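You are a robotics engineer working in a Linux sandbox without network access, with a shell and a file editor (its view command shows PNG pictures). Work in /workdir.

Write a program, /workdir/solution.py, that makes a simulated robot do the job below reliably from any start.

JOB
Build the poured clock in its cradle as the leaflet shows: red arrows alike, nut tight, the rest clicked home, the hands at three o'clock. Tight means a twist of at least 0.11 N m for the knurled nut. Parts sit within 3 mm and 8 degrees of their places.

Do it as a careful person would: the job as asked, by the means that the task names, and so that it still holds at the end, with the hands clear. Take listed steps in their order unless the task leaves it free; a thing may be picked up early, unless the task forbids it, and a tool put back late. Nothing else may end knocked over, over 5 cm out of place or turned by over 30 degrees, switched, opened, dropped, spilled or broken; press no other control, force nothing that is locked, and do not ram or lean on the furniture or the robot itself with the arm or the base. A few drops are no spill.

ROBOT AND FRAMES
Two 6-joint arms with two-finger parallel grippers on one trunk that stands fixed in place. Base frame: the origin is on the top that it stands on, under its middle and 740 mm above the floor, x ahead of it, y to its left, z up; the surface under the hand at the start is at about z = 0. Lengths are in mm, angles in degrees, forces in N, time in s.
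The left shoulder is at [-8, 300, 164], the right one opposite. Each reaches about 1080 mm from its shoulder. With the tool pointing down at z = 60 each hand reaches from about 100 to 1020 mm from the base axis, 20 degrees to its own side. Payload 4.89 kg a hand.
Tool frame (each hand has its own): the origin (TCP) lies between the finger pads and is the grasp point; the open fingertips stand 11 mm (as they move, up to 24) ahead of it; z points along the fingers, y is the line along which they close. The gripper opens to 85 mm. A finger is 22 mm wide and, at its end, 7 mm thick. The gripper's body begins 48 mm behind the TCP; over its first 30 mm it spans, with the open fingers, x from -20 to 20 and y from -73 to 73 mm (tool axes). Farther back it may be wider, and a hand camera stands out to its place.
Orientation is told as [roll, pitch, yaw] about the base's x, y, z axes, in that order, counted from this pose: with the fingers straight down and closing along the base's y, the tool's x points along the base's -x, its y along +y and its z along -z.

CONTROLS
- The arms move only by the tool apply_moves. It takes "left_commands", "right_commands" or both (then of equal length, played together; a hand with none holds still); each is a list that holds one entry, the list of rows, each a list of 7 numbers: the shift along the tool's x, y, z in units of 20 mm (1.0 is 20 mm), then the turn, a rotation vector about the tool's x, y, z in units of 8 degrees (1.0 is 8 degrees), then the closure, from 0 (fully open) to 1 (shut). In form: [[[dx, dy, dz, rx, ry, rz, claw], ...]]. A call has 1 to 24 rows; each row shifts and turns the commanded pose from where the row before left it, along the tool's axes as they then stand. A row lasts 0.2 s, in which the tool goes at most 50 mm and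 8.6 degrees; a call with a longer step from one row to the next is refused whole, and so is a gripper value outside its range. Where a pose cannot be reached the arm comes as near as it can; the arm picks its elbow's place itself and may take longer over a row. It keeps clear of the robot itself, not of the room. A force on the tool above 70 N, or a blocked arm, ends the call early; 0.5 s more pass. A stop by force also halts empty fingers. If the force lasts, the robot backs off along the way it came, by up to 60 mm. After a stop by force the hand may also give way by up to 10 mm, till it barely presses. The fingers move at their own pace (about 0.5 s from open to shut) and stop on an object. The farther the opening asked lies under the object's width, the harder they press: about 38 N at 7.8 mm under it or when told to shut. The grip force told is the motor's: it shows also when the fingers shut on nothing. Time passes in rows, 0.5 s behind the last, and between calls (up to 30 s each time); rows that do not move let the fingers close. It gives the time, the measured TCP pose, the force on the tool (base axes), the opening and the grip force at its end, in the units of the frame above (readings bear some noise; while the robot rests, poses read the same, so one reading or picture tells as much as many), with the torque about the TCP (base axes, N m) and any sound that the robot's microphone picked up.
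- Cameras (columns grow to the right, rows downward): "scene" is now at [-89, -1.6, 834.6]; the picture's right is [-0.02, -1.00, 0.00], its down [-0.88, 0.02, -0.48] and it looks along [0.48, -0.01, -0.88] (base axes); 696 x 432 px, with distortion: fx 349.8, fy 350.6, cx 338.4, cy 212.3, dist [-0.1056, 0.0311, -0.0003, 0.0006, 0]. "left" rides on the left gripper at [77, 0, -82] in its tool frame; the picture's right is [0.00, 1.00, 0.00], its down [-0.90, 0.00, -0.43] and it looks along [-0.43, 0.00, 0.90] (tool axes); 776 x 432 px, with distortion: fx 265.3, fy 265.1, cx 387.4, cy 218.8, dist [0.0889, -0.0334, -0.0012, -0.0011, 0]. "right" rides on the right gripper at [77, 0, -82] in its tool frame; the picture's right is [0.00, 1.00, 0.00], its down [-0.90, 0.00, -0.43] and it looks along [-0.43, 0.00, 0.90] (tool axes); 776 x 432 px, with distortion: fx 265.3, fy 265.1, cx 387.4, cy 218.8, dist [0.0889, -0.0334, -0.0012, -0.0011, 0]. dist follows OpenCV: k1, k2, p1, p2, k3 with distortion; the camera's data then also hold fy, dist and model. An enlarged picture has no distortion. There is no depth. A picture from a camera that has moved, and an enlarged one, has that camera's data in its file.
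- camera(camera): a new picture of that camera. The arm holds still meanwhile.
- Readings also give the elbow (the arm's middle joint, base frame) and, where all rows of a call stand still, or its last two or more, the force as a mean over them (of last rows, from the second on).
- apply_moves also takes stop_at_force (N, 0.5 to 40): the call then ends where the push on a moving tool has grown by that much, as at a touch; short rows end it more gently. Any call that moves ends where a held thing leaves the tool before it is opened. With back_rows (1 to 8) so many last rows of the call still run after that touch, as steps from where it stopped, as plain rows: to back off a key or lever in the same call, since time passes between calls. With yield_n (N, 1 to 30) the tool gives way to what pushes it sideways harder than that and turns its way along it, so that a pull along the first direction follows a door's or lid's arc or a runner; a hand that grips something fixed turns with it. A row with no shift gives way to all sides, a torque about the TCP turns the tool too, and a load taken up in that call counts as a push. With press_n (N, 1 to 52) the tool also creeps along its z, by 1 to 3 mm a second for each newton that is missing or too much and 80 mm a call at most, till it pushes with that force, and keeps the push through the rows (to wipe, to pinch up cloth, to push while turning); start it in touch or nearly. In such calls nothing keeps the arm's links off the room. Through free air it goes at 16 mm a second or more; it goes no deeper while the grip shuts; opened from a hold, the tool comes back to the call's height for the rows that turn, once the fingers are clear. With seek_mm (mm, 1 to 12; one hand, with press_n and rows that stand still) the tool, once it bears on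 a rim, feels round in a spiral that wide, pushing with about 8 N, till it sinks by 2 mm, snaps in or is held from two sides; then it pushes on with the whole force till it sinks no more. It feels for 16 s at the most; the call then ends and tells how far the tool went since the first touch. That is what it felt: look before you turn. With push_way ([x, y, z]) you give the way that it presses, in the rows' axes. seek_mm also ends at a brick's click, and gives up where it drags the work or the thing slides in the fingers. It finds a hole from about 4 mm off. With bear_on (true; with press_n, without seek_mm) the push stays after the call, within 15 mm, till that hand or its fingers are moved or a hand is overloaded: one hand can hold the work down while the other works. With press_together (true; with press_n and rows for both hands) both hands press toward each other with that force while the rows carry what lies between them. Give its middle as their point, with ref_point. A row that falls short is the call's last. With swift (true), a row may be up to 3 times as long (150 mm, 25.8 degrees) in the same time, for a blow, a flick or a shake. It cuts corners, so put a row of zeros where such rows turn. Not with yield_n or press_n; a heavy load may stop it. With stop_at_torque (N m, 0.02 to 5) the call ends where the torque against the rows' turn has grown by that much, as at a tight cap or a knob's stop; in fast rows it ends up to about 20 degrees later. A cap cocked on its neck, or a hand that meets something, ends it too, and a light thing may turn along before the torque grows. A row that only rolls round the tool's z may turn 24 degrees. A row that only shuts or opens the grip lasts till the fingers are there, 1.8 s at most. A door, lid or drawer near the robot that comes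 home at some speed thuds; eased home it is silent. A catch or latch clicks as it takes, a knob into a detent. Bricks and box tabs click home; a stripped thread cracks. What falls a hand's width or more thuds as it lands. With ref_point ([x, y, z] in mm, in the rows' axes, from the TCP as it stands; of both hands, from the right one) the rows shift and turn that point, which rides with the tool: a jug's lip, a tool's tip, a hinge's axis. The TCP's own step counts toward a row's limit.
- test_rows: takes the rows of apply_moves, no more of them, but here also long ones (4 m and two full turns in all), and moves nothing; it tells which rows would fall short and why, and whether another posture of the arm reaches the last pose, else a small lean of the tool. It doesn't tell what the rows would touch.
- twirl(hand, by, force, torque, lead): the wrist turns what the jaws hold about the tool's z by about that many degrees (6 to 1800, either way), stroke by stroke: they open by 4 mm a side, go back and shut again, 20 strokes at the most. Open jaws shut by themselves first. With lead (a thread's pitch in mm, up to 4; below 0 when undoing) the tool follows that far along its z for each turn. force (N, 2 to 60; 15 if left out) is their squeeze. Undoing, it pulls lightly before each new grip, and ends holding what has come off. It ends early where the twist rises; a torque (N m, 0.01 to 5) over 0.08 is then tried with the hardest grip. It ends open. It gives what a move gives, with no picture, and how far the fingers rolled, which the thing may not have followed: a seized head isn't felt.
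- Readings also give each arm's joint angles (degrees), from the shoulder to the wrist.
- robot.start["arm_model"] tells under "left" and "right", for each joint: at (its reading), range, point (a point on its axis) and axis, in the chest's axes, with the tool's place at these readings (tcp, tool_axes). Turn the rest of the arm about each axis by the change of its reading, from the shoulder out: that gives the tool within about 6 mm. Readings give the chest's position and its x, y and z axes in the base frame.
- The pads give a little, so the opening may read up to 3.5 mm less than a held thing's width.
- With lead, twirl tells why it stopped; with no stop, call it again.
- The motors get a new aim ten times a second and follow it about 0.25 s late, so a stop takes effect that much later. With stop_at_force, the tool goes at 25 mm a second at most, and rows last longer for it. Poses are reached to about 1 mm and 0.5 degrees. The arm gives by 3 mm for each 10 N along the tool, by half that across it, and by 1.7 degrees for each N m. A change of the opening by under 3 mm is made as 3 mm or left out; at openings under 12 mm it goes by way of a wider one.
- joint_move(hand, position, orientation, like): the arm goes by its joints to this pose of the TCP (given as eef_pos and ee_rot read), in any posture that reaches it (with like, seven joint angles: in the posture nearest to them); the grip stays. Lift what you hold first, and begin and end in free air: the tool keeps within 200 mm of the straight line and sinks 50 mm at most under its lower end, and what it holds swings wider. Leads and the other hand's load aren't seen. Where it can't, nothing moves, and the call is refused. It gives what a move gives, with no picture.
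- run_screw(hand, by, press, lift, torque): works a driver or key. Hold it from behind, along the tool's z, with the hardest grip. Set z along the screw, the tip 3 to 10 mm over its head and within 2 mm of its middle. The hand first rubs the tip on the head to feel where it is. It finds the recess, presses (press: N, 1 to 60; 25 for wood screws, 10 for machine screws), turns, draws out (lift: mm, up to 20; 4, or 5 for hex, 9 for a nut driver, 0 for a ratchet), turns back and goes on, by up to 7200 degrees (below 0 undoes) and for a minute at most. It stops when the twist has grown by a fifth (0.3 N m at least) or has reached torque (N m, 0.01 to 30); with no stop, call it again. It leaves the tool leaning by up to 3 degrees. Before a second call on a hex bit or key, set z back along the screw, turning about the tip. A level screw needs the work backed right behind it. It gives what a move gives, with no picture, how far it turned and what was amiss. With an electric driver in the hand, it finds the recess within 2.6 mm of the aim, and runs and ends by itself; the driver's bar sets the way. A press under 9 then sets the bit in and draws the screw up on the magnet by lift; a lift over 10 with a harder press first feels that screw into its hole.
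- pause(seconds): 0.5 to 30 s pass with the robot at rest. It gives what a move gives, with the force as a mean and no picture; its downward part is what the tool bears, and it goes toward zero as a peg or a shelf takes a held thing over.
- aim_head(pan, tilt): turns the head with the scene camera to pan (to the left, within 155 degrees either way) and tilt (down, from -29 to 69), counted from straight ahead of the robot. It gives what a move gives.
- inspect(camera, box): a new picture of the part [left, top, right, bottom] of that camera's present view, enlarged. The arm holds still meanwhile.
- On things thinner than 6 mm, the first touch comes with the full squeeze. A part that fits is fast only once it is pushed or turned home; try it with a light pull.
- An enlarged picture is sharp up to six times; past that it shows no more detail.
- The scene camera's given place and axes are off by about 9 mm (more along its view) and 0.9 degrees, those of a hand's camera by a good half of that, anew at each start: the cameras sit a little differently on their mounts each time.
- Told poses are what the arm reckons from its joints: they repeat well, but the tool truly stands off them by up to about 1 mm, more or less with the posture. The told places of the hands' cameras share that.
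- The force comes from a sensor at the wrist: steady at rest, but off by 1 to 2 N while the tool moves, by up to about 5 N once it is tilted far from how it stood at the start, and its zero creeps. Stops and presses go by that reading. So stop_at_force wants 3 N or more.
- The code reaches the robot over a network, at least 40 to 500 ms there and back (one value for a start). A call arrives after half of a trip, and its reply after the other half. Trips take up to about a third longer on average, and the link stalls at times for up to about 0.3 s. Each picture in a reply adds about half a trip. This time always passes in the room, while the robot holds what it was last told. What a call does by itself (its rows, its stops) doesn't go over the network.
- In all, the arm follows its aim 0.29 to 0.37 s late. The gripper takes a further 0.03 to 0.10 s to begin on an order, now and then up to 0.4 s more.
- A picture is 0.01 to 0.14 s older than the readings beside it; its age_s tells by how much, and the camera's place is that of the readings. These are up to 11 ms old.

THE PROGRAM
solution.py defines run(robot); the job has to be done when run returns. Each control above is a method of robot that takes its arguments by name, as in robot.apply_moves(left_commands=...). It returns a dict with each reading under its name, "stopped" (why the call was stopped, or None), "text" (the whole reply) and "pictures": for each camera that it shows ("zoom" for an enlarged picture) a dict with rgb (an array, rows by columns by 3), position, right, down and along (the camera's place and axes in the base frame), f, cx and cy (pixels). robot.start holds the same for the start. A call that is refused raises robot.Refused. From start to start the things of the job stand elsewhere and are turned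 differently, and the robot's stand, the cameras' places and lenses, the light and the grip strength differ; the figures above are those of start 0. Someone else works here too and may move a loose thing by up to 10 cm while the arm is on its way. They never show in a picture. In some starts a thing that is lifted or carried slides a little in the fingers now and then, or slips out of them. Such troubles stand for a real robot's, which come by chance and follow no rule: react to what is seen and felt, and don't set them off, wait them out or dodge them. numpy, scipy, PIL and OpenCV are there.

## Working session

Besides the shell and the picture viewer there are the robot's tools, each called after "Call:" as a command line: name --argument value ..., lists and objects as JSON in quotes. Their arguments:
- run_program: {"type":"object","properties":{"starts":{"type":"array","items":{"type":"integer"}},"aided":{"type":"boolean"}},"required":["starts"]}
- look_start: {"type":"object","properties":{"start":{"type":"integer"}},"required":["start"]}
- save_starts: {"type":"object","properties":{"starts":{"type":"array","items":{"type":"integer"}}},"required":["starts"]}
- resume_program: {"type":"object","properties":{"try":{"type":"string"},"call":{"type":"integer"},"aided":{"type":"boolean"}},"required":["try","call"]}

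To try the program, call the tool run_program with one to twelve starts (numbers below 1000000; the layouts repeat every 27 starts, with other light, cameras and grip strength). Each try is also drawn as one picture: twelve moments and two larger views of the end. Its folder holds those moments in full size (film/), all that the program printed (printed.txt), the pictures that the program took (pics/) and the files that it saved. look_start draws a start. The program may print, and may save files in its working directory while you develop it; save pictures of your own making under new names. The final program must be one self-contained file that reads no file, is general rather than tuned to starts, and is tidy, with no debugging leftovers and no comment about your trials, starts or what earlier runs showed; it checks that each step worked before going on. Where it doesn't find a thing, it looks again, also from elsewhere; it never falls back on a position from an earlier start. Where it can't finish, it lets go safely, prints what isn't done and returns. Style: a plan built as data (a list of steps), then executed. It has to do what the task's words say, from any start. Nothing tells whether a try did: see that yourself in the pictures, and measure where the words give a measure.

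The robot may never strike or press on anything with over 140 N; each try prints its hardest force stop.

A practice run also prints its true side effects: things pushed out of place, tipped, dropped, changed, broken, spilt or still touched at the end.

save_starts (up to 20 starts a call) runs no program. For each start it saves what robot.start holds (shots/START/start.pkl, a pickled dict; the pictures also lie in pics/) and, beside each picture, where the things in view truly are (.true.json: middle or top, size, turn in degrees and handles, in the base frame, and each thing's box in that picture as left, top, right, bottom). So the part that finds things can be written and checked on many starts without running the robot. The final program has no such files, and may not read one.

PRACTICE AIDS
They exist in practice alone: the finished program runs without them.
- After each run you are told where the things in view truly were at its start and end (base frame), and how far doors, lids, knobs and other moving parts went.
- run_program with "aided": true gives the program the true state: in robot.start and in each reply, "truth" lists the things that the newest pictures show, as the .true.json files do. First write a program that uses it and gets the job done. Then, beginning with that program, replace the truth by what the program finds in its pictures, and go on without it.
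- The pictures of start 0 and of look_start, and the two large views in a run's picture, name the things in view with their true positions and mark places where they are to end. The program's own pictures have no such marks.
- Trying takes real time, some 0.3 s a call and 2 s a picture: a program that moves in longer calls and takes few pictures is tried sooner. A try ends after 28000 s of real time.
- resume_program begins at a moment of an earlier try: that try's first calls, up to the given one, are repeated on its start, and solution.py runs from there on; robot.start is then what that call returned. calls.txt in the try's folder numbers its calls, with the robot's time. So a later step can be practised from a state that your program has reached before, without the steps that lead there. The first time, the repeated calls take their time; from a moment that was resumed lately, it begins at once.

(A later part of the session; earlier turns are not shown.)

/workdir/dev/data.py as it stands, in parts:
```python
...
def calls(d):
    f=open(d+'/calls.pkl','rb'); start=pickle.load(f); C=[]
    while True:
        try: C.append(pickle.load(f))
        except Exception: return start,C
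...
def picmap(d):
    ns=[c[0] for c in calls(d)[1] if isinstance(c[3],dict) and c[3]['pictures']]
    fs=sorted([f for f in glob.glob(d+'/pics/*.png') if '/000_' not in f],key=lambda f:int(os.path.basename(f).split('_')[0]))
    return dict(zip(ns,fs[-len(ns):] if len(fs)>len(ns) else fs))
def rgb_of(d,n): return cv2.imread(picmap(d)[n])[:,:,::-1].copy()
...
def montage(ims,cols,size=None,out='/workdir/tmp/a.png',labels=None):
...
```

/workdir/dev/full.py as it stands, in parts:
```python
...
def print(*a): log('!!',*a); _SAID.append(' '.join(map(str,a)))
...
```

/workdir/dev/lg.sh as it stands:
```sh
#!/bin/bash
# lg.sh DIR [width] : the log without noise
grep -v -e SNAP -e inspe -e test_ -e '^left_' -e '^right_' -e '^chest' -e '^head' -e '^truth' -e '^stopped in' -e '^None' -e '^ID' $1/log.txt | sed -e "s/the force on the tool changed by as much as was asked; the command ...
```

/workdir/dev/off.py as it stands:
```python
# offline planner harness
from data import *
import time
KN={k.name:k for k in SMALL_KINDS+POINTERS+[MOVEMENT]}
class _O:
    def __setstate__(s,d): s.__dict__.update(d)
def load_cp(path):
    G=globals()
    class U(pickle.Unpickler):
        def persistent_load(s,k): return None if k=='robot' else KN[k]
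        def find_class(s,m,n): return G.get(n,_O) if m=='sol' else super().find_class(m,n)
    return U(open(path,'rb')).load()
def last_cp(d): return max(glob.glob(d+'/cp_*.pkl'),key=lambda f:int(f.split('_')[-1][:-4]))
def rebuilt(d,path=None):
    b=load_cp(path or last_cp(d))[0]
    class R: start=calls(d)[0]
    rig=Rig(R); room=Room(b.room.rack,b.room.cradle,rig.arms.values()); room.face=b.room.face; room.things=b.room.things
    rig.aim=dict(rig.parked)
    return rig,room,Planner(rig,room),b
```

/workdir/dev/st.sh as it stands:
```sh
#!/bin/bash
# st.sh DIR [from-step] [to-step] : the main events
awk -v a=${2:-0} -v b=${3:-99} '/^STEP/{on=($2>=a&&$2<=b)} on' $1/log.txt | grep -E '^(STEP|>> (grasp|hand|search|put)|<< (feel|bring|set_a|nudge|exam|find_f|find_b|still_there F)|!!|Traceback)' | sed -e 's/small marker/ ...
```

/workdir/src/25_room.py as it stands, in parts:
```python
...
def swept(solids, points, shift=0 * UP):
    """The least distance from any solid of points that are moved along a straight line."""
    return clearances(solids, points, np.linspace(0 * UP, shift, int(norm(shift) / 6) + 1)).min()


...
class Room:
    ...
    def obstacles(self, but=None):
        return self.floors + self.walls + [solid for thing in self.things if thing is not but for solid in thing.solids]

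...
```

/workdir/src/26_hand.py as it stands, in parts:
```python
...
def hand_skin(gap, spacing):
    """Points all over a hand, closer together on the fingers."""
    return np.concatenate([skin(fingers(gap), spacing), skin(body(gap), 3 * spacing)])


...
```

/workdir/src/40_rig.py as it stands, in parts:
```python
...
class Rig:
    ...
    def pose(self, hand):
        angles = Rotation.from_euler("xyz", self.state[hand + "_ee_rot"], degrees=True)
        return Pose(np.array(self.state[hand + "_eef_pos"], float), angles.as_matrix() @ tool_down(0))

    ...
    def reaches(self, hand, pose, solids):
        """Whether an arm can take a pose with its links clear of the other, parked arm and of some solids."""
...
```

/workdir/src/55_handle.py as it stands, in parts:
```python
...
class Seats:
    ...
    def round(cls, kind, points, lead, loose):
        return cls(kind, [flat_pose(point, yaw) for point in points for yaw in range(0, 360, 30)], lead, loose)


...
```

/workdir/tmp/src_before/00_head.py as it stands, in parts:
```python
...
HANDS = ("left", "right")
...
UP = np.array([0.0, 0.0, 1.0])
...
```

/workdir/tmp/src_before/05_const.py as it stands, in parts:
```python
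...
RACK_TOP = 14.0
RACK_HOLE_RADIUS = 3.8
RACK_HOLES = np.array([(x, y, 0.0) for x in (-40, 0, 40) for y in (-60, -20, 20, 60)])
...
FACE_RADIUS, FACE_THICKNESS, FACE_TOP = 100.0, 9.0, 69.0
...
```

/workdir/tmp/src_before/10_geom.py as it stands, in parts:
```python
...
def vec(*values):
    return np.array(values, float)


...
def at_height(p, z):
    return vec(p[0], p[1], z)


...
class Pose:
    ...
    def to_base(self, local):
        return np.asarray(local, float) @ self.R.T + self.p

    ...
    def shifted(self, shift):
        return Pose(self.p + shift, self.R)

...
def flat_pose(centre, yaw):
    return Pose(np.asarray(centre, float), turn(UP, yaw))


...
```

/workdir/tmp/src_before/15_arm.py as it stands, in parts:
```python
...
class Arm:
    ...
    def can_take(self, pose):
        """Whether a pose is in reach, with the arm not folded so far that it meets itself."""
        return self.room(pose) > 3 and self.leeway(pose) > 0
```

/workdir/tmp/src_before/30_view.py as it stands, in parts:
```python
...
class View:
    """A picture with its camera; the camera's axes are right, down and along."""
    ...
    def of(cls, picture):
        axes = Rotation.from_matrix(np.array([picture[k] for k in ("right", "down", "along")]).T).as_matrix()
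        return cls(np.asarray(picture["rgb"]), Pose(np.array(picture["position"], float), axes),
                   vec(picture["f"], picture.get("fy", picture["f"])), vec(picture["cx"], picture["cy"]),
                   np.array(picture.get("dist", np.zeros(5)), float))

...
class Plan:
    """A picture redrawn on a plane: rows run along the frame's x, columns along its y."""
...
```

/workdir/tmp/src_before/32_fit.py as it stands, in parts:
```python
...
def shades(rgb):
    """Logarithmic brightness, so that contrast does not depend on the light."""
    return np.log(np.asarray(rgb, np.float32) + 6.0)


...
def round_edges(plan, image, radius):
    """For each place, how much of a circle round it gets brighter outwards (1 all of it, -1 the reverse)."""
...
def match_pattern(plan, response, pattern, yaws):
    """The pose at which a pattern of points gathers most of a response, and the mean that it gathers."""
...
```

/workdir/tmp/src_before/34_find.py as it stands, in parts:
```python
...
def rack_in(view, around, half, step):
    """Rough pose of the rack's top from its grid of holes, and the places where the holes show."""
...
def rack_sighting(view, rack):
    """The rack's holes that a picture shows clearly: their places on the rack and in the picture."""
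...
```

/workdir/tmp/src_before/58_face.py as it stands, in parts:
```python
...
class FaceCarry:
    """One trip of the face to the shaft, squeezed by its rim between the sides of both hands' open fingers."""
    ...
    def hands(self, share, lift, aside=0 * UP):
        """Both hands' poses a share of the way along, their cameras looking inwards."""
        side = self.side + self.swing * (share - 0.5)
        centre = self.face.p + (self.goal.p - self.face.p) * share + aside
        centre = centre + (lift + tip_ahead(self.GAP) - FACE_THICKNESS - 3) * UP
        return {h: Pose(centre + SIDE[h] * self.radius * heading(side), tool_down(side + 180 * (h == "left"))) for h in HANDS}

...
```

View /workdir/tmp/a.png

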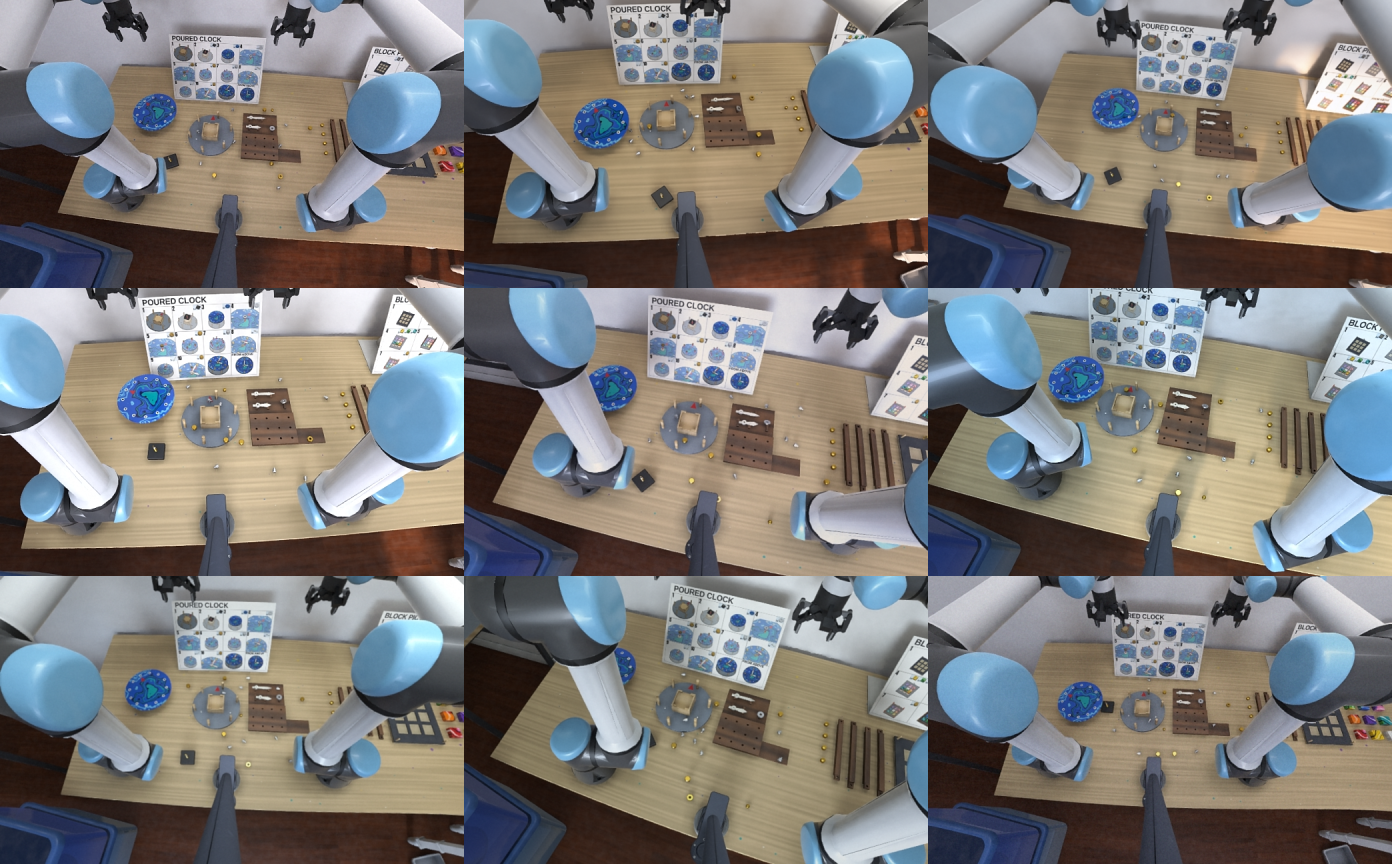

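```bash
cd /workdir; cat dev/ed.py; cat src/10_geom.py; cat src/58_face.py; cat dev/map.py
```

```text
def sub(path,old,new,count=1):
    p='/workdir/src/'+path; s=open(p).read()
    assert s.count(old)>=1, (path,old[:60])
    assert count!=1 or s.count(old)==1, ('many',path,old[:60])
    open(p,'w').write(s.replace(old,new))
def cut(path,start,end,new):
    p='/workdir/src/'+path; s=open(p).read(); i=s.index(start); j=s.index(end,i) if end else len(s)
    open(p,'w').write(s[:i]+new+s[j:])
# ---------------------------------------------------------------- geometry

def vec(*values):
    return np.array(values, float)


def norm(v):
    return float(np.linalg.norm(v))


def unit(v):
    return np.asarray(v, float) / np.linalg.norm(v)


def at_height(p, z):
    return vec(p[0], p[1], z)


def apart(a, b):
    """Distance as seen from above."""
    return float(np.hypot(a[0] - b[0], a[1] - b[1]))


def heading(angle):
    return vec(np.cos(np.radians(angle)), np.sin(np.radians(angle)), 0.0)


def bearing(v):
    return float(np.degrees(np.arctan2(v[1], v[0])))


def wrap(angle, period=360.0):
    return (angle + period / 2) % period - period / 2


def turn(axis, angle):
    return Rotation.from_rotvec(unit(axis) * np.radians(angle)).as_matrix()


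def turn_between(a, b):
    """The rotation vector (degrees, in the axes of a) that takes frame a to frame b."""
    return Rotation.from_matrix(a.T @ b).as_rotvec(degrees=True)


def angle_about(axis, a, b):
    a, b = a - axis * (a @ axis), b - axis * (b @ axis)
    return float(np.degrees(np.arctan2(np.cross(a, b) @ axis, a @ b)))


def lean_of(axis):
    """Angle between a direction and straight up."""
    return float(np.degrees(np.arccos(np.clip(axis[2], -1, 1))))


def tool_down(yaw):
    """Tool axes with the fingers straight down and the hand camera looking towards yaw."""
    return turn(UP, yaw) @ np.diag([-1.0, 1.0, -1.0])


def tool_axes(yaw, pitch=0.0):
    """As tool_down, with the gripper's body leaning towards yaw by pitch (away from it if negative)."""
    return turn(heading(yaw + 90), pitch) @ tool_down(yaw)


def lean_and_yaw(axes):
    """Splits tool axes into a rotation vector that leans the tool and the yaw before leaning."""
    back = -axes[:, 2]
    lean = unit(np.cross(UP, back) + 1e-9 * heading(0)) * lean_of(back)
    return lean, bearing(-Rotation.from_rotvec(-lean, degrees=True).apply(axes[:, 0]))


@dataclass
class Pose:
    p: np.ndarray
    R: np.ndarray

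    def to_base(self, local):
        return np.asarray(local, float) @ self.R.T + self.p

    def to_local(self, points):
        return (np.asarray(points, float) - self.p) @ self.R

    def shifted(self, shift):
        return Pose(self.p + shift, self.R)

    def turned(self, rotation, about):
        return Pose(about + rotation @ (self.p - about), rotation @ self.R)

    @property
    def yaw(self):
        return bearing(self.R[:, 0])


def flat_pose(centre, yaw):
    return Pose(np.asarray(centre, float), turn(UP, yaw))


def holding(local, point, axes):
    """The tool pose with these axes that puts a point of the tool on a point of the room."""
    return Pose(point - axes @ local, axes)


def between(start, end, share):
    change = Rotation.from_rotvec(turn_between(start.R, end.R) * share, degrees=True)
    return Pose(start.p + (end.p - start.p) * share, start.R @ change.as_matrix())


def nearest_on(path, pose):
    """The pose on a path's last stretches that lies nearest to a pose."""
    poses = [between(a, b, share) for a, b in zip(path[-4:], path[-4:][1:]) for share in np.linspace(0, 1, 41)]
    return min(poses, key=lambda on: norm(on.p - pose.p) + norm(turn_between(on.R, pose.R)))


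# ---------------------------------------------------------------- carrying the face

class FaceCarry:
    """One trip of the face to the shaft, squeezed by its rim between the sides of both hands' open fingers."""

    GAP, LIFT, SQUEEZE = 60.0, 50.0, 14.0
    RADIUS = np.sqrt(FACE_RADIUS ** 2 - (GAP / 2) ** 2) + PAD / 2

    def __init__(self, rig, planner, face, goal):
        self.rig, self.planner, self.face, self.goal = rig, planner, face, goal
        self.swing = float(np.clip(wrap(goal.yaw - face.yaw), -90, 90))
        self.side, self.radius, self.zero = 90.0, self.RADIUS + 8, None

    def hands(self, share, lift, aside=0 * UP):
        """Both hands' poses a share of the way along, their cameras looking inwards."""
        side = self.side + self.swing * (share - 0.5)
        centre = self.face.p + (self.goal.p - self.face.p) * share + aside
        centre = centre + (lift + tip_ahead(self.GAP) - FACE_THICKNESS - 3) * UP
        return {h: Pose(centre + SIDE[h] * self.radius * heading(side), tool_down(side + 180 * (h == "left"))) for h in HANDS}

    def paths(self, shares):
        poses = [self.hands(share, self.LIFT) for share in shares]
        return {h: [pose[h] for pose in poses] for h in HANDS}

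    @property
    def shares(self):
        return np.linspace(0, 1, int(max(apart(self.face.p, self.goal.p) / 14, abs(self.swing) / 3.5, 1)) + 2)

    def approach(self):
        """Brings the hands to opposite sides of the face, from where both can make the whole trip."""
        rig = self.rig
        for self.side in sorted(range(30, 151, 10), key=lambda side: abs(side - 90)):
            ends = [self.hands(0, 0), self.hands(1, 0)]
            if not all(self.planner.allows(h, end[h], self.GAP, rise=70) for end, h in product(ends, HANDS)):
                continue
            with suppress(Trouble):
                for hand in HANDS:
                    rig.park(hand)
                for hand in HANDS:
                    rig.set_gap(hand, self.GAP)
                    rig.travel(hand, self.hands(0, 70)[hand], rest=2)
                way = self.paths(self.shares)
                if rig.can_follow({h: [ends[0][h], *way[h], ends[1][h]] for h in HANDS}):
                    return
        raise Trouble("the hands cannot reach round the face")

    def squeeze(self, share):
        """The smaller of the forces with which the hands press on the rim."""
        inward = heading(self.side + self.swing * (share - 0.5))
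        return min(SIDE[h] * (self.rig.force(h) - self.zero[h]) @ inward for h in HANDS)

    def take(self):
        rig = self.rig
        seen, rings = face_from_rings([rig.look(hand, self.face.p, 1.2) for hand in HANDS], self.face)
        if rings < 6 or apart(seen.p, self.face.p) > 3:
            raise Trouble("the face is no longer where it was")
        rig.move_both(self.hands(0, 25), 25)
        if rig.move_both(self.hands(0, 0), 5, rest=2, stop_at_force=6):
            raise Trouble("the fingers met something beside the face")
        self.zero = {h: rig.force(h) for h in HANDS}
        for self.radius in self.RADIUS + vec(1, -1, -3, -4, -5, -6, -7, -8, -9):
            rig.move_both(self.hands(0, 0), 1.5, rest=2)
            if self.squeeze(0) > self.SQUEEZE:
                return
        raise Trouble("the hands get no hold on the face")

    def lower(self, share, aside=0 * UP):
        """Lets the face down till it bears on something; tells whether that is all the way."""
        self.rig.move_both(self.hands(share, -3, aside), 4, stop_at_force=6)
        return self.rig.aim["left"].p[2] - self.hands(share, 0)["left"].p[2] < 3

    def carry(self):
        rig = self.rig
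        rig.move_both(self.hands(0, self.LIFT), 8, rest=2)
        if self.squeeze(0) < self.SQUEEZE / 2:
            raise Trouble("the face did not come along")
        stopped = rig.play(self.paths(self.shares[1:]), rest=2)
        if stopped or self.squeeze(1) < self.SQUEEZE / 3:
            raise Trouble("the face did not arrive over the shaft")
        for aside in [0 * UP, *circle(1.5, 5), *circle(3.5, 8)]:
            rig.move_both(self.hands(1, self.LIFT - 5, aside), 10)
            if self.lower(1, aside):
                return
        raise Trouble("the face does not go over the shaft")

    def take_back(self):
        """Returns the face from wherever it has got to on its way."""
        middle = (self.rig.aim["left"].p + self.rig.aim["right"].p) / 2
        share = min(self.shares, key=lambda share: apart(self.face.p + (self.goal.p - self.face.p) * share, middle))
        self.rig.move_both(self.hands(share, self.LIFT), 8)
        self.rig.play(self.paths(self.shares[self.shares <= share][::-1]))
        self.lower(0)

    def let_go(self):
        rig = self.rig
        rig.play({h: [Pose(rig.aim[h].to_base(vec(out, 0, 0)), rig.aim[h].R) for out in (1, 2, 3, 5, 8, 12, 16)] for h in HANDS})
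        rig.move_both({h: rig.aim[h].shifted(80 * UP) for h in HANDS}, 30)

    def run(self):
        self.approach()
        try:
            self.take()
            try:
                self.carry()
            except Trouble:
                self.take_back()
                raise
        finally:
            self.let_go()


# top view of a room round a point
def top_view(room,c,half=60,px=300,extra=()):
    im=np.full((px,px,3),235,np.uint8); k=px/2/half
    uv=lambda P:np.stack([px/2-(P[:,1]-c[1])*k,px/2-(P[:,0]-c[0])*k],1).astype(np.int32)
    for s in sorted(room.obstacles(),key=lambda s:s.top):
        if s is room.table or s is room.leaflet: continue
        col=int(np.clip(220-s.top*2.5,40,220))
        cv2.fillConvexPoly(im,cv2.convexHull(uv(s.corners)),(col,col,col)) if s.top<65 else cv2.polylines(im,[cv2.convexHull(uv(s.corners))],True,(0,0,255))
    for t in room.things:
        for p in t.kind.pieces: cv2.fillConvexPoly(im,cv2.convexHull(uv(t.pose.to_base(p))),(230,160,0) if t.kind.colour=='gold' else (0,150,200))
    for P in extra: cv2.polylines(im,[cv2.convexHull(uv(P))],True,(255,0,0))
    return im
```

```bash
cd /workdir; cat > tmp/f.py <<'E'
from off import *
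b=load_cp(last_cp('/workdir/runs/029_start56'))[0]
rig,room,pl=b.rig,b.room,b.handler.planner
face=room.face; goal=flat_pose(at_height(room.cradle.p,FACE_TOP),room.cradle.yaw)
print(face.p,face.yaw,goal.p, room.leaflet.pose.p)
fc=FaceCarry(rig,pl,face,goal)
for fc.side in range(0,181,10):
    out=[]
    for e in (0,1):
        for h in HANDS:
            p=fc.hands(e,0)[h]; a=rig.arms[h]
            ob=room.obstacles()
            ct=a.can_take(p) and a.can_take(p.shifted(70*UP))
            pts=p.to_base(hand_skin(60,3))
            out.append(f"{h[0]}{e}:{'-' if not ct else 'o' if not rig.reaches(h,p,ob) else 'Y'}{swept(ob,pts):.0f}")
    print(fc.side,*out)
E
dev/py /workdir/tmp/f.py; W=150 dev/st.sh runs/029_start61 | head -20; cat runs/029_start61/printed.txt | head -5; dev/lg.sh runs/029_start61 130 | head -60
```

```text
[316.53 358.67  69.22] 27.490271355895548 [360.93  60.35  69.  ] [706.68 133.99  75.88]
0 l0:-6 r0:o6 l1:Y6 r1:Y6
10 l0:-6 r0:o6 l1:Y6 r1:Y6
20 l0:Y6 r0:o6 l1:Y6 r1:Y6
30 l0:Y6 r0:o6 l1:Y6 r1:Y6
40 l0:Y6 r0:o6 l1:Y6 r1:Y6
50 l0:Y6 r0:o6 l1:Y6 r1:Y6
60 l0:Y6 r0:o6 l1:Y6 r1:Y6
70 l0:Y6 r0:o6 l1:Y6 r1:Y6
80 l0:Y6 r0:o6 l1:Y6 r1:Y6
90 l0:Y6 r0:o6 l1:Y6 r1:Y6
100 l0:o6 r0:Y6 l1:Y6 r1:Y6
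110 l0:-6 r0:Y6 l1:Y6 r1:Y6
120 l0:-6 r0:Y6 l1:Y6 r1:Y6
130 l0:-6 r0:Y6 l1:Y6 r1:Y6
140 l0:--22 r0:Y6 l1:Y6 r1:Y6
150 l0:--28 r0:Y6 l1:Y6 r1:Y6
160 l0:--29 r0:Y6 l1:Y6 r1:Y6
170 l0:--10 r0:Y6 l1:Y6 r1:Y6
180 l0:-6 r0:Y6 l1:Y6 r1:Y6
STEP 0 0 find the cradle, the rack, the face and the loose parts real0 cpu1
!! the right camera does not see the rack's holes
oes not see the rack's hole | the right camera does not see the rack's hole | the right camera does not see the rack's hole | the right camera does not see the rack's hole | the right camera does not see the rack's hole | the right camera does not see the rack's hole | the right camera does not see the rack's hole | GAVE UP at 0
real 706 s
STEP 0 0 find the cradle, the rack, the face and the loose parts real0 cpu1
2  L12 p[329.3 599.5 360.1] r[-0.2 -0.1 -0.1] F[0.5 -0.3 -0.3] g85.3/0 
4  R9 p[330.1 -599.9 360.1] r[-0.1 -0.3 0.0] F[0.3 -0.4 0.3] g85.3/0 
5 aim_h t=8.0 {'pan': 0, 'tilt': 64} 
6 camer t= {'camera': 'scene'} 
9  L21 p[305.9 -157.9 149.7] r[0.1 -0.1 90.1] F[0.3 -0.4 0.1] g85.3/0 
12  L15 p[351.5 -203.2 124.8] r[0.2 0.1 0.2] F[0.2 -0.2 0.1] g85.3/0 
15  L7 p[397.1 -203.2 130.9] r[0.0 19.8 0.1] F[-0.6 -1.1 0.1] g85.3/0 
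18  L17 p[306.9 -248.2 149.6] r[0.0 0.1 -89.9] F[0.5 0.0 -0.1] g85.3/0 
21  L15 p[262.0 -203.2 125.0] r[0.1 0.0 -179.8] F[0.3 -0.1 0.2] g85.3/0 
24  L24 p[328.8 600.8 359.2] r[-0.3 -0.1 0.3] F[0.3 -0.1 -0.3] g85.3/0 
26  R14 p[305.2 -249.1 148.5] r[-0.2 0.2 -90.0] F[1.2 0.1 -0.3] g85.3/0 
29  R15 p[350.7 -204.0 124.2] r[-0.2 0.1 0.1] F[1.2 -0.7 0.2] g85.3/0 
32  R7 p[396.2 -203.4 130.5] r[-0.1 19.7 0.3] F[0.6 0.1 0.9] g85.3/0 
35  R17 p[306.4 -159.0 149.2] r[0.0 -0.2 89.8] F[1.0 -0.2 0.2] g85.3/0 
38  R15 p[260.6 -203.8 124.8] r[-0.2 -0.1 -179.8] F[1.2 -0.3 0.3] g85.3/0 
41  R21 p[337.9 -172.2 134.9] r[0.0 0.3 45.3] F[1.1 -0.7 0.1] g85.3/0 
44  R18 p[372.4 -269.9 140.1] r[0.0 20.2 -45.1] F[0.3 -0.4 1.2] g85.3/0 
47  R19 p[304.8 -204.9 142.5] r[-0.2 -20.1 -134.7] F[0.5 -0.5 0.6] g85.3/0 
50  R24 p[265.1 -164.5 145.8] r[-14.0 4.3 27.8] F[0.8 0.0 0.3] g85.3/0 
51  R18 p[239.6 -138.2 140.4] r[-0.3 20.0 134.7] F[1.0 -0.5 0.2] g85.3/0 
!! find the cradle, the rack, the face and the loose parts: the right camera does not see the rack's holes
54  R21 p[329.7 -600.8 360.5] r[0.0 0.0 -0.1] F[1.3 -0.2 -0.8] g85.3/0 
55 aim_h t=95.3 {'pan': 0, 'tilt': 64} 
56 camer t= {'camera': 'scene'} 
59  L21 p[306.7 -156.8 148.5] r[0.3 -0.2 90.3] F[0.4 -0.6 0.3] g85.3/0 
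62  L15 p[352.2 -201.4 124.6] r[0.1 0.1 0.4] F[0.6 -0.1 0.3] g85.3/0 
65  L7 p[397.9 -201.3 130.7] r[0.1 19.9 0.2] F[-0.4 -1.0 -0.0] g85.3/0 
68  L17 p[307.4 -246.4 149.5] r[0.1 0.0 -89.6] F[0.7 0.0 -0.1] g85.3/0 
71  L15 p[262.6 -201.9 124.7] r[0.0 0.0 -179.7] F[0.7 -0.1 0.1] g85.3/0 
74  L24 p[328.1 600.9 359.3] r[-0.2 0.0 0.5] F[0.2 -0.2 -0.5] g85.3/0 
76  R14 p[304.7 -247.8 149.8] r[0.1 -0.1 -90.2] F[0.9 0.0 0.1] g85.3/0 
79  R15 p[349.8 -203.1 125.3] r[-0.2 0.0 0.0] F[1.1 -0.4 0.7] g85.3/0 
82  R7 p[395.7 -203.0 131.3] r[-0.2 20.2 0.0] F[0.7 -0.5 0.7] g85.3/0 
85  R17 p[305.9 -158.0 149.6] r[-0.1 0.1 90.0] F[0.5 -0.6 0.2] g85.3/0 
88  R15 p[260.4 -203.2 125.1] r[0.1 0.1 179.9] F[0.6 -0.6 0.4] g85.3/0 
91  R21 p[336.9 -171.3 135.2] r[-0.1 0.1 44.9] F[0.6 -0.6 0.3] g85.3/0 
94  R18 p[371.6 -269.0 141.0] r[0.1 19.9 -44.8] F[0.2 -0.6 1.3] g85.3/0 
97  R19 p[304.2 -203.6 143.2] r[0.2 -20.1 -135.1] F[0.7 -0.3 0.6] g85.3/0 
100  R24 p[265.3 -163.4 146.4] r[-14.0 4.2 27.8] F[0.8 -0.7 0.6] g85.3/0 
101  R18 p[239.3 -137.0 140.7] r[-0.1 19.9 134.9] F[1.2 -0.3 0.5] g85.3/0 
!! find the cradle, the rack, the face and the loose parts: the right camera does not see the rack's holes
104  R21 p[328.1 -601.1 361.2] r[0.2 -0.1 -0.2] F[0.5 0.0 0.3] g85.3/0 
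105 aim_h t=183.0 {'pan': 0, 'tilt': 64} 
106 camer t= {'camera': 'scene'} 
109  L21 p[308.1 -156.5 148.7] r[0.2 0.1 90.4] F[0.2 -0.5 -0.0] g85.3/0 
112  L15 p[353.2 -201.0 123.9] r[0.1 -0.3 0.3] F[0.7 0.3 0.1] g85.3/0 
115  L7 p[399.1 -200.6 130.2] r[0.2 20.0 0.2] F[-0.4 -0.9 0.2] g85.3/0 
118  L17 p[308.5 -245.6 148.9] r[0.1 0.0 -89.7] F[0.5 0.3 0.1] g85.3/0 
121  L15 p[263.6 -201.4 124.9] r[0.0 0.0 -179.4] F[0.4 -0.0 0.2] g85.3/0 
124  L24 p[327.3 602.1 359.6] r[-0.1 -0.2 0.5] F[0.2 -0.1 -0.1] g85.3/0 
126  R14 p[304.8 -248.1 150.0] r[0.0 -0.1 -90.2] F[1.4 -0.3 0.4] g85.3/0 
129  R15 p[350.1 -203.3 126.1] r[0.1 0.1 -0.4] F[1.0 -0.9 0.1] g85.3/0 
132  R7 p[395.4 -203.2 131.9] r[-0.2 19.8 -0.4] F[0.8 -0.6 0.8] g85.3/0 
135  R17 p[305.4 -157.8 150.7] r[-0.1 0.1 89.6] F[0.7 -0.6 0.1] g85.3/0 
138  R15 p[260.1 -203.0 126.0] r[0.2 0.1 179.8] F[0.9 -0.9 0.5] g85.3/0 
141  R21 p[336.8 -171.6 136.4] r[-0.1 0.1 44.8] F[0.5 -0.9 0.2] g85.3/0 
144  R18 p[370.9 -269.1 142.0] r[0.2 19.9 -45.2] F[0.1 -0.8 0.7] g85.3/0 
147  R19 p[304.4 -203.7 144.1] r[-0.2 -19.9 -135.0] F[0.5 -0.6 0.6] g85.3/0 
150  R24 p[265.0 -163.7 147.2] r[-13.9 3.9 27.7] F[0.9 -0.8 0.3] g85.3/0 
```

```bash
cd /workdir; cat src/34_find.py src/32_fit.py; cat > tmp/f.py <<'E'
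from data import *
d='/workdir/runs/029_start61'
pm=picmap(d); ks=sorted(pm)[:18]; print(ks)
montage([rgb_of(d,n) for n in ks[2:4]+ks[7:14]],3,(420,234),labels=ks[2:4]+ks[7:14])
E
dev/py /workdir/tmp/f.py
```

```text
# ---------------------------------------------------------------- finding the fixtures

def rack_in(view, around, half, step):
    """Rough pose of the rack's top from its grid of holes, and the places where the holes show."""
    plan = Plan(view, around, half, step)
    response = round_edges(plan, shades(plan.rgb).mean(-1), RACK_HOLE_RADIUS)
    rack, score = match_pattern(plan, cv2.dilate(response, np.ones((5, 5))), RACK_HOLES, range(-20, 21, 2))
    if score < 0.55:
        return None, []
    return rack, [peak_near(plan, response, hole, 7) for hole in rack.to_base(RACK_HOLES)]


def rack_sighting(view, rack):
    """The rack's holes that a picture shows clearly: their places on the rack and in the picture."""
    found, holes = rack_in(view, rack, (85, 105), 0.7)
    if found is None:
        return None
    fits = [fit_circle(view, Pose(hole, found.R), RACK_HOLE_RADIUS, 1, 1.6) for hole in holes]
    clear = [i for i, (_, radius, share) in enumerate(fits) if share > 0.7 and abs(radius - RACK_HOLE_RADIUS) < 0.6]
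    if len(clear) < 7:
        return None
    return RACK_HOLES[clear], view.project(np.array([fits[i][0] for i in clear]))


def adjust_mounts(sightings, rack):
    """Solves for how the hand cameras truly sit, and for the rack's pose, from sightings of its holes."""
    def mounts(x):
        return {h: Pose(m[:3], Rotation.from_rotvec(m[3:], degrees=True).as_matrix())
                for h, m in zip(HANDS, x[:12].reshape(2, 6))}

    def misfit(x):
        placed, mount, slack = flat_pose(x[12:15], x[15]), mounts(x), x[16:].reshape(-1, 3)
        errors = [x[:12] / np.tile([4, 4, 7, 0.45, 0.45, 0.45], 2), [(x[14] - RACK_TOP) / 0.5], x[16:] / 0.3]
        for (hand, view, holes, pixels), shift in zip(sightings, slack):
            errors.append((view.mounted(mount[hand]).project(placed.to_base(holes) + shift) - pixels).ravel() / 0.25)
        return np.concatenate(errors)

    fit = least_squares(misfit, np.r_[np.zeros(12), rack.p, rack.yaw, np.zeros(3 * len(sightings))], loss="soft_l1")
    if np.median(np.abs(fit.fun)) > 1.5:
        raise Trouble("the views of the rack do not agree")
    return mounts(fit.x), flat_pose(fit.x[12:15], fit.x[15])


def redness(rgb):
    tone = shades(rgb)
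    return tone[..., 0] - np.maximum(tone[..., 1], tone[..., 2])


def ring_tone(rgb):
    return shades(rgb)[..., 0]


def face_in(view, around, half, step=1.0):
    """Rough pose of the face's top from its ring of sockets, up to a twelfth of a turn."""
    plan = Plan(view, around, half, step)
    tone = ring_tone(plan.rgb)
    response = np.minimum(-round_edges(plan, tone, RING_RADIUS), round_edges(plan, tone, SOCKET_RADIUS) + 0.3)
    face, score = match_pattern(plan, cv2.dilate(np.clip(response, 0, 1), np.ones((3, 3))), SOCKETS, np.arange(-15, 15, 1.5))
    return face if score > 0.25 else None


def ring_near(view, around):
    """The centre of the white ring round a socket that lies within a few mm of a frame's origin, or None."""
    plan = Plan(view, around, 14, 0.5)
    start = peak_near(plan, -round_edges(plan, ring_tone(plan.rgb), RING_RADIUS), around.p, 6)
    centre, radius, share = fit_circle(view, Pose(start, around.R), RING_RADIUS, -1, 1.3, lambda rgb: light(rgb)[..., 0])
    return centre if share > 0.6 and abs(radius - RING_RADIUS) < 0.5 else None


def face_from_rings(views, face):
    """Refines the face's pose on the white rings that the pictures show; tells how many it used."""
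    rings = [(view, socket, ring_near(view, Pose(face.to_base(socket), face.R))) for view, socket in product(views, SOCKETS)]
    seen = [(view, socket, view.project(centre)) for view, socket, centre in rings if centre is not None]
    if len(seen) < 3:
        return face, 0

    def moved(x):
        return Pose(face.p + x[:3], Rotation.from_rotvec(x[3:], degrees=True).as_matrix() @ face.R)

    def misfit(x):
        pose = moved(x)
        slack = vec(50, 50, 0.4, 0.2, 0.2, 50)
        return np.concatenate([x / slack] + [(view.project(pose.to_base(socket)) - pixel) / 0.5 for view, socket, pixel in seen])

    fit = least_squares(misfit, np.zeros(6), loss="soft_l1")
    return moved(fit.x), len(seen)


def by_arrow(view, face):
    """The face's pose turned so that its x runs along the red arrow, or None if the arrow does not show."""
    inside = vec([50, 0, 0], [54, 0, 0], [58, 0, 0], [62, 0, 0], [50, 4, 0], [50, -4, 0], [54, 3, 0], [54, -3, 0])
    poses = [Pose(face.p, face.R @ turn(UP, angle)) for angle in range(0, 360, 30)]
    points = np.array([pose.to_base(inside) for pose in poses])
    red = np.median(redness(view.sample(points)) * view.shows(points), axis=1)
    order = np.argsort(-red)
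    return poses[order[0]] if red[order[0]] > 0.1 and red[order[0]] > red[order[1]] + 0.1 else None


# ---------------------------------------------------------------- measuring in pictures

def shades(rgb):
    """Logarithmic brightness, so that contrast does not depend on the light."""
    return np.log(np.asarray(rgb, np.float32) + 6.0)


def light(rgb):
    """Brightness in proportion to the light, in which blur leaves an edge where it is."""
    return (np.asarray(rgb, np.float32) / 255) ** 2


def tones_of(rgb):
    """Brightness, yellowness and redness, weighted so that a step in each tells about as much."""
    red, green, blue = np.moveaxis(np.log(cv2.GaussianBlur(np.asarray(rgb, np.float32), (0, 0), 0.9) + 25), -1, 0)
    return np.stack([0.3 * (green + blue), 1.5 * (red - blue), 1.5 * (red - green)], -1)


def disc_mean(image, radius, hole=0.0):
    reach = np.arange(-np.ceil(radius), np.ceil(radius) + 1)
    distance = np.hypot(*np.meshgrid(reach, reach))
    kernel = np.clip(radius + 0.5 - distance, 0, 1) * (np.clip(distance - hole + 0.5, 0, 1) if hole else 1)
    return cv2.filter2D(image, -1, (kernel / kernel.sum()).astype(np.float32), borderType=cv2.BORDER_REPLICATE)


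def round_edges(plan, image, radius):
    """For each place, how much of a circle round it gets brighter outwards (1 all of it, -1 the reverse)."""
    image = cv2.GaussianBlur(image, (0, 0), 0.8)
    slopes = np.gradient(image / plan.step)
    length = np.hypot(*slopes) + 0.04
    reach = np.arange(-np.ceil(radius / plan.step) - 2, np.ceil(radius / plan.step) + 3)
    offsets = np.meshgrid(reach, reach, indexing="ij")
    distance = np.hypot(*offsets) + 1e-6
    ring = np.clip(1.2 - np.abs(distance - radius / plan.step), 0, 1)
    return plan.seen * sum(cv2.filter2D(slope / length, -1, (ring * offset / distance / ring.sum()).astype(np.float32))
                           for slope, offset in zip(slopes, offsets))


def match_pattern(plan, response, pattern, yaws):
    """The pose at which a pattern of points gathers most of a response, and the mean that it gathers."""
    best = (-np.inf, None)
    for yaw in yaws:
        total = np.zeros_like(response)
        for dx, dy, _ in pattern @ turn(UP, yaw).T / plan.step:
            total += cv2.warpAffine(response, np.float32([[1, 0, -dy], [0, 1, -dx]]), response.shape[::-1])
        peak = np.unravel_index(total.argmax(), total.shape)
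        if total[peak] > best[0]:
            best = (total[peak], Pose(plan.point(*peak), plan.frame.R @ turn(UP, yaw)))
    return best[1], best[0] / len(pattern)


def fit_circle(view, frame, radius, sign, reach, tone=lambda rgb: light(rgb).mean(-1)):
    """Centre and radius of a circular edge in a frame's plane, and the share of it that shows.

    The tone rises outwards where sign is 1 and falls where it is -1.
    """
    rays = circle(1.0, 48) @ frame.R.T
    centre, share = frame.p, 0.0
    for span in (reach, reach / 2):
        steps = np.linspace(radius - span, radius + span, 41)
        points = centre + rays[:, None] * steps[:, None]
        slope = sign * np.diff(cv2.GaussianBlur(tone(view.sample(points)), (0, 0), 1.5, sigmaY=0.6), axis=1)
        peak = slope.max(1, keepdims=True)
        weight = np.clip(slope - 0.6 * peak, 0, None) * (np.abs(np.arange(40) - slope.argmax(1)[:, None]) < 7) + 1e-9
        found = weight @ (steps[1:] + steps[:-1]) / 2 / weight.sum(1)
        good = view.shows(points).all(1) & (peak[:, 0] > max(0.2 * np.median(peak), 0))
        if good.sum() < 12:
            return centre, radius, 0.0
        terms = np.column_stack([rays @ frame.R[:, :2], np.ones(48)])[good]
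        fit = least_squares(lambda x: terms @ x - found[good], vec(0, 0, radius), loss="cauchy", f_scale=reach / 12)
        centre, radius, share = centre + frame.R[:, :2] @ fit.x[:2], fit.x[2], np.sum(np.abs(fit.fun) < reach / 6) / 48
    return centre, radius, share


def peak_near(plan, response, point, reach):
    near = np.linalg.norm(plan.points - point, axis=-1) < reach
    return plan.points[np.unravel_index(np.where(near, response, -np.inf).argmax(), response.shape)]


[6, 7, 10, 13, 16, 19, 22, 27, 30, 33, 36, 39, 42, 45, 48, 52, 56, 57]
```

View /workdir/tmp/a.png

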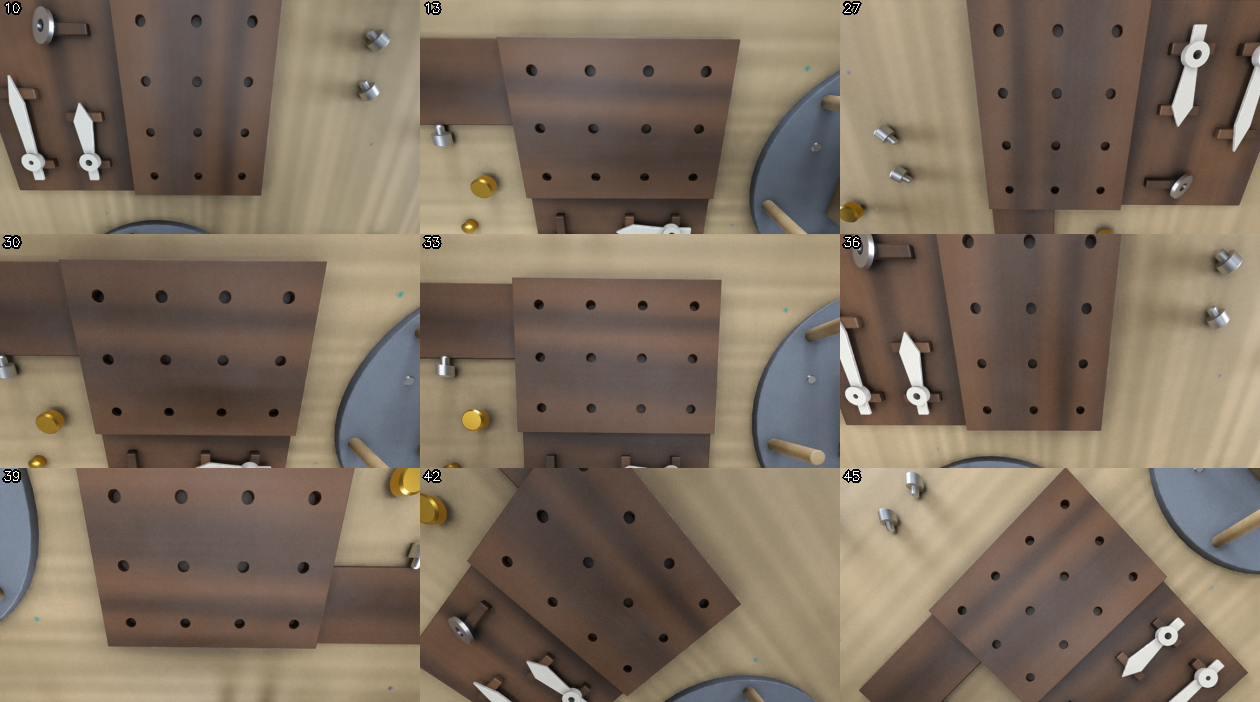

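```bash
cd /workdir; cat > tmp/f.py <<'E'
from data import *
d='/workdir/runs/029_start61'
start,C=calls(d); C={c[0]:c for c in C}
def view(n):
    p=dict(C[n][3]['pictures']['zoom']); p['rgb']=rgb_of(d,n); return View.of(p)
rack=rack_in(view(7), flat_pose(vec(300, -100, RACK_TOP), 0), (220, 380), 1.4)[0]; print(rack.p,rack.yaw)
for n in [10, 13, 16, 19, 22, 27, 30, 33, 36, 39, 42, 45, 48, 52]:
    v=view(n); o=[]
    for dz in (-16,-8,0,8,16):
        plan = Plan(v, rack.shifted(dz*UP), (85,105), .7)
        response = round_edges(plan, shades(plan.rgb).mean(-1), RACK_HOLE_RADIUS)
        o.append(round(float(match_pattern(plan, cv2.dilate(response, np.ones((5, 5))), RACK_HOLES, range(-20, 21, 2))[1]),2))
    print(n,o,rack_sighting(v,rack) is not None)
E
dev/py /workdir/tmp/f.py
```

```text
[ 305.6 -203.6   14. ] 0.0
10 [0.4, 0.86, 0.88, 0.79, 0.45] True
13 [0.37, 0.87, 0.9, 0.76, 0.38] True
16 [0.47, 0.88, 0.89, 0.79, 0.44] True
19 [0.55, 0.9, 0.91, 0.8, 0.43] True
22 [0.38, 0.86, 0.9, 0.75, 0.4] True
27 [0.24, 0.31, 0.45, 0.88, 0.9] False
30 [0.23, 0.3, 0.41, 0.88, 0.91] False
33 [0.22, 0.29, 0.43, 0.87, 0.89] False
36 [0.23, 0.28, 0.41, 0.88, 0.9] False
39 [0.23, 0.24, 0.35, 0.87, 0.9] False
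42 [0.23, 0.28, 0.4, 0.84, 0.83] False
45 [0.22, 0.31, 0.45, 0.86, 0.89] False
48 [0.25, 0.31, 0.54, 0.86, 0.85] False
52 [0.25, 0.31, 0.51, 0.88, 0.9] False
```

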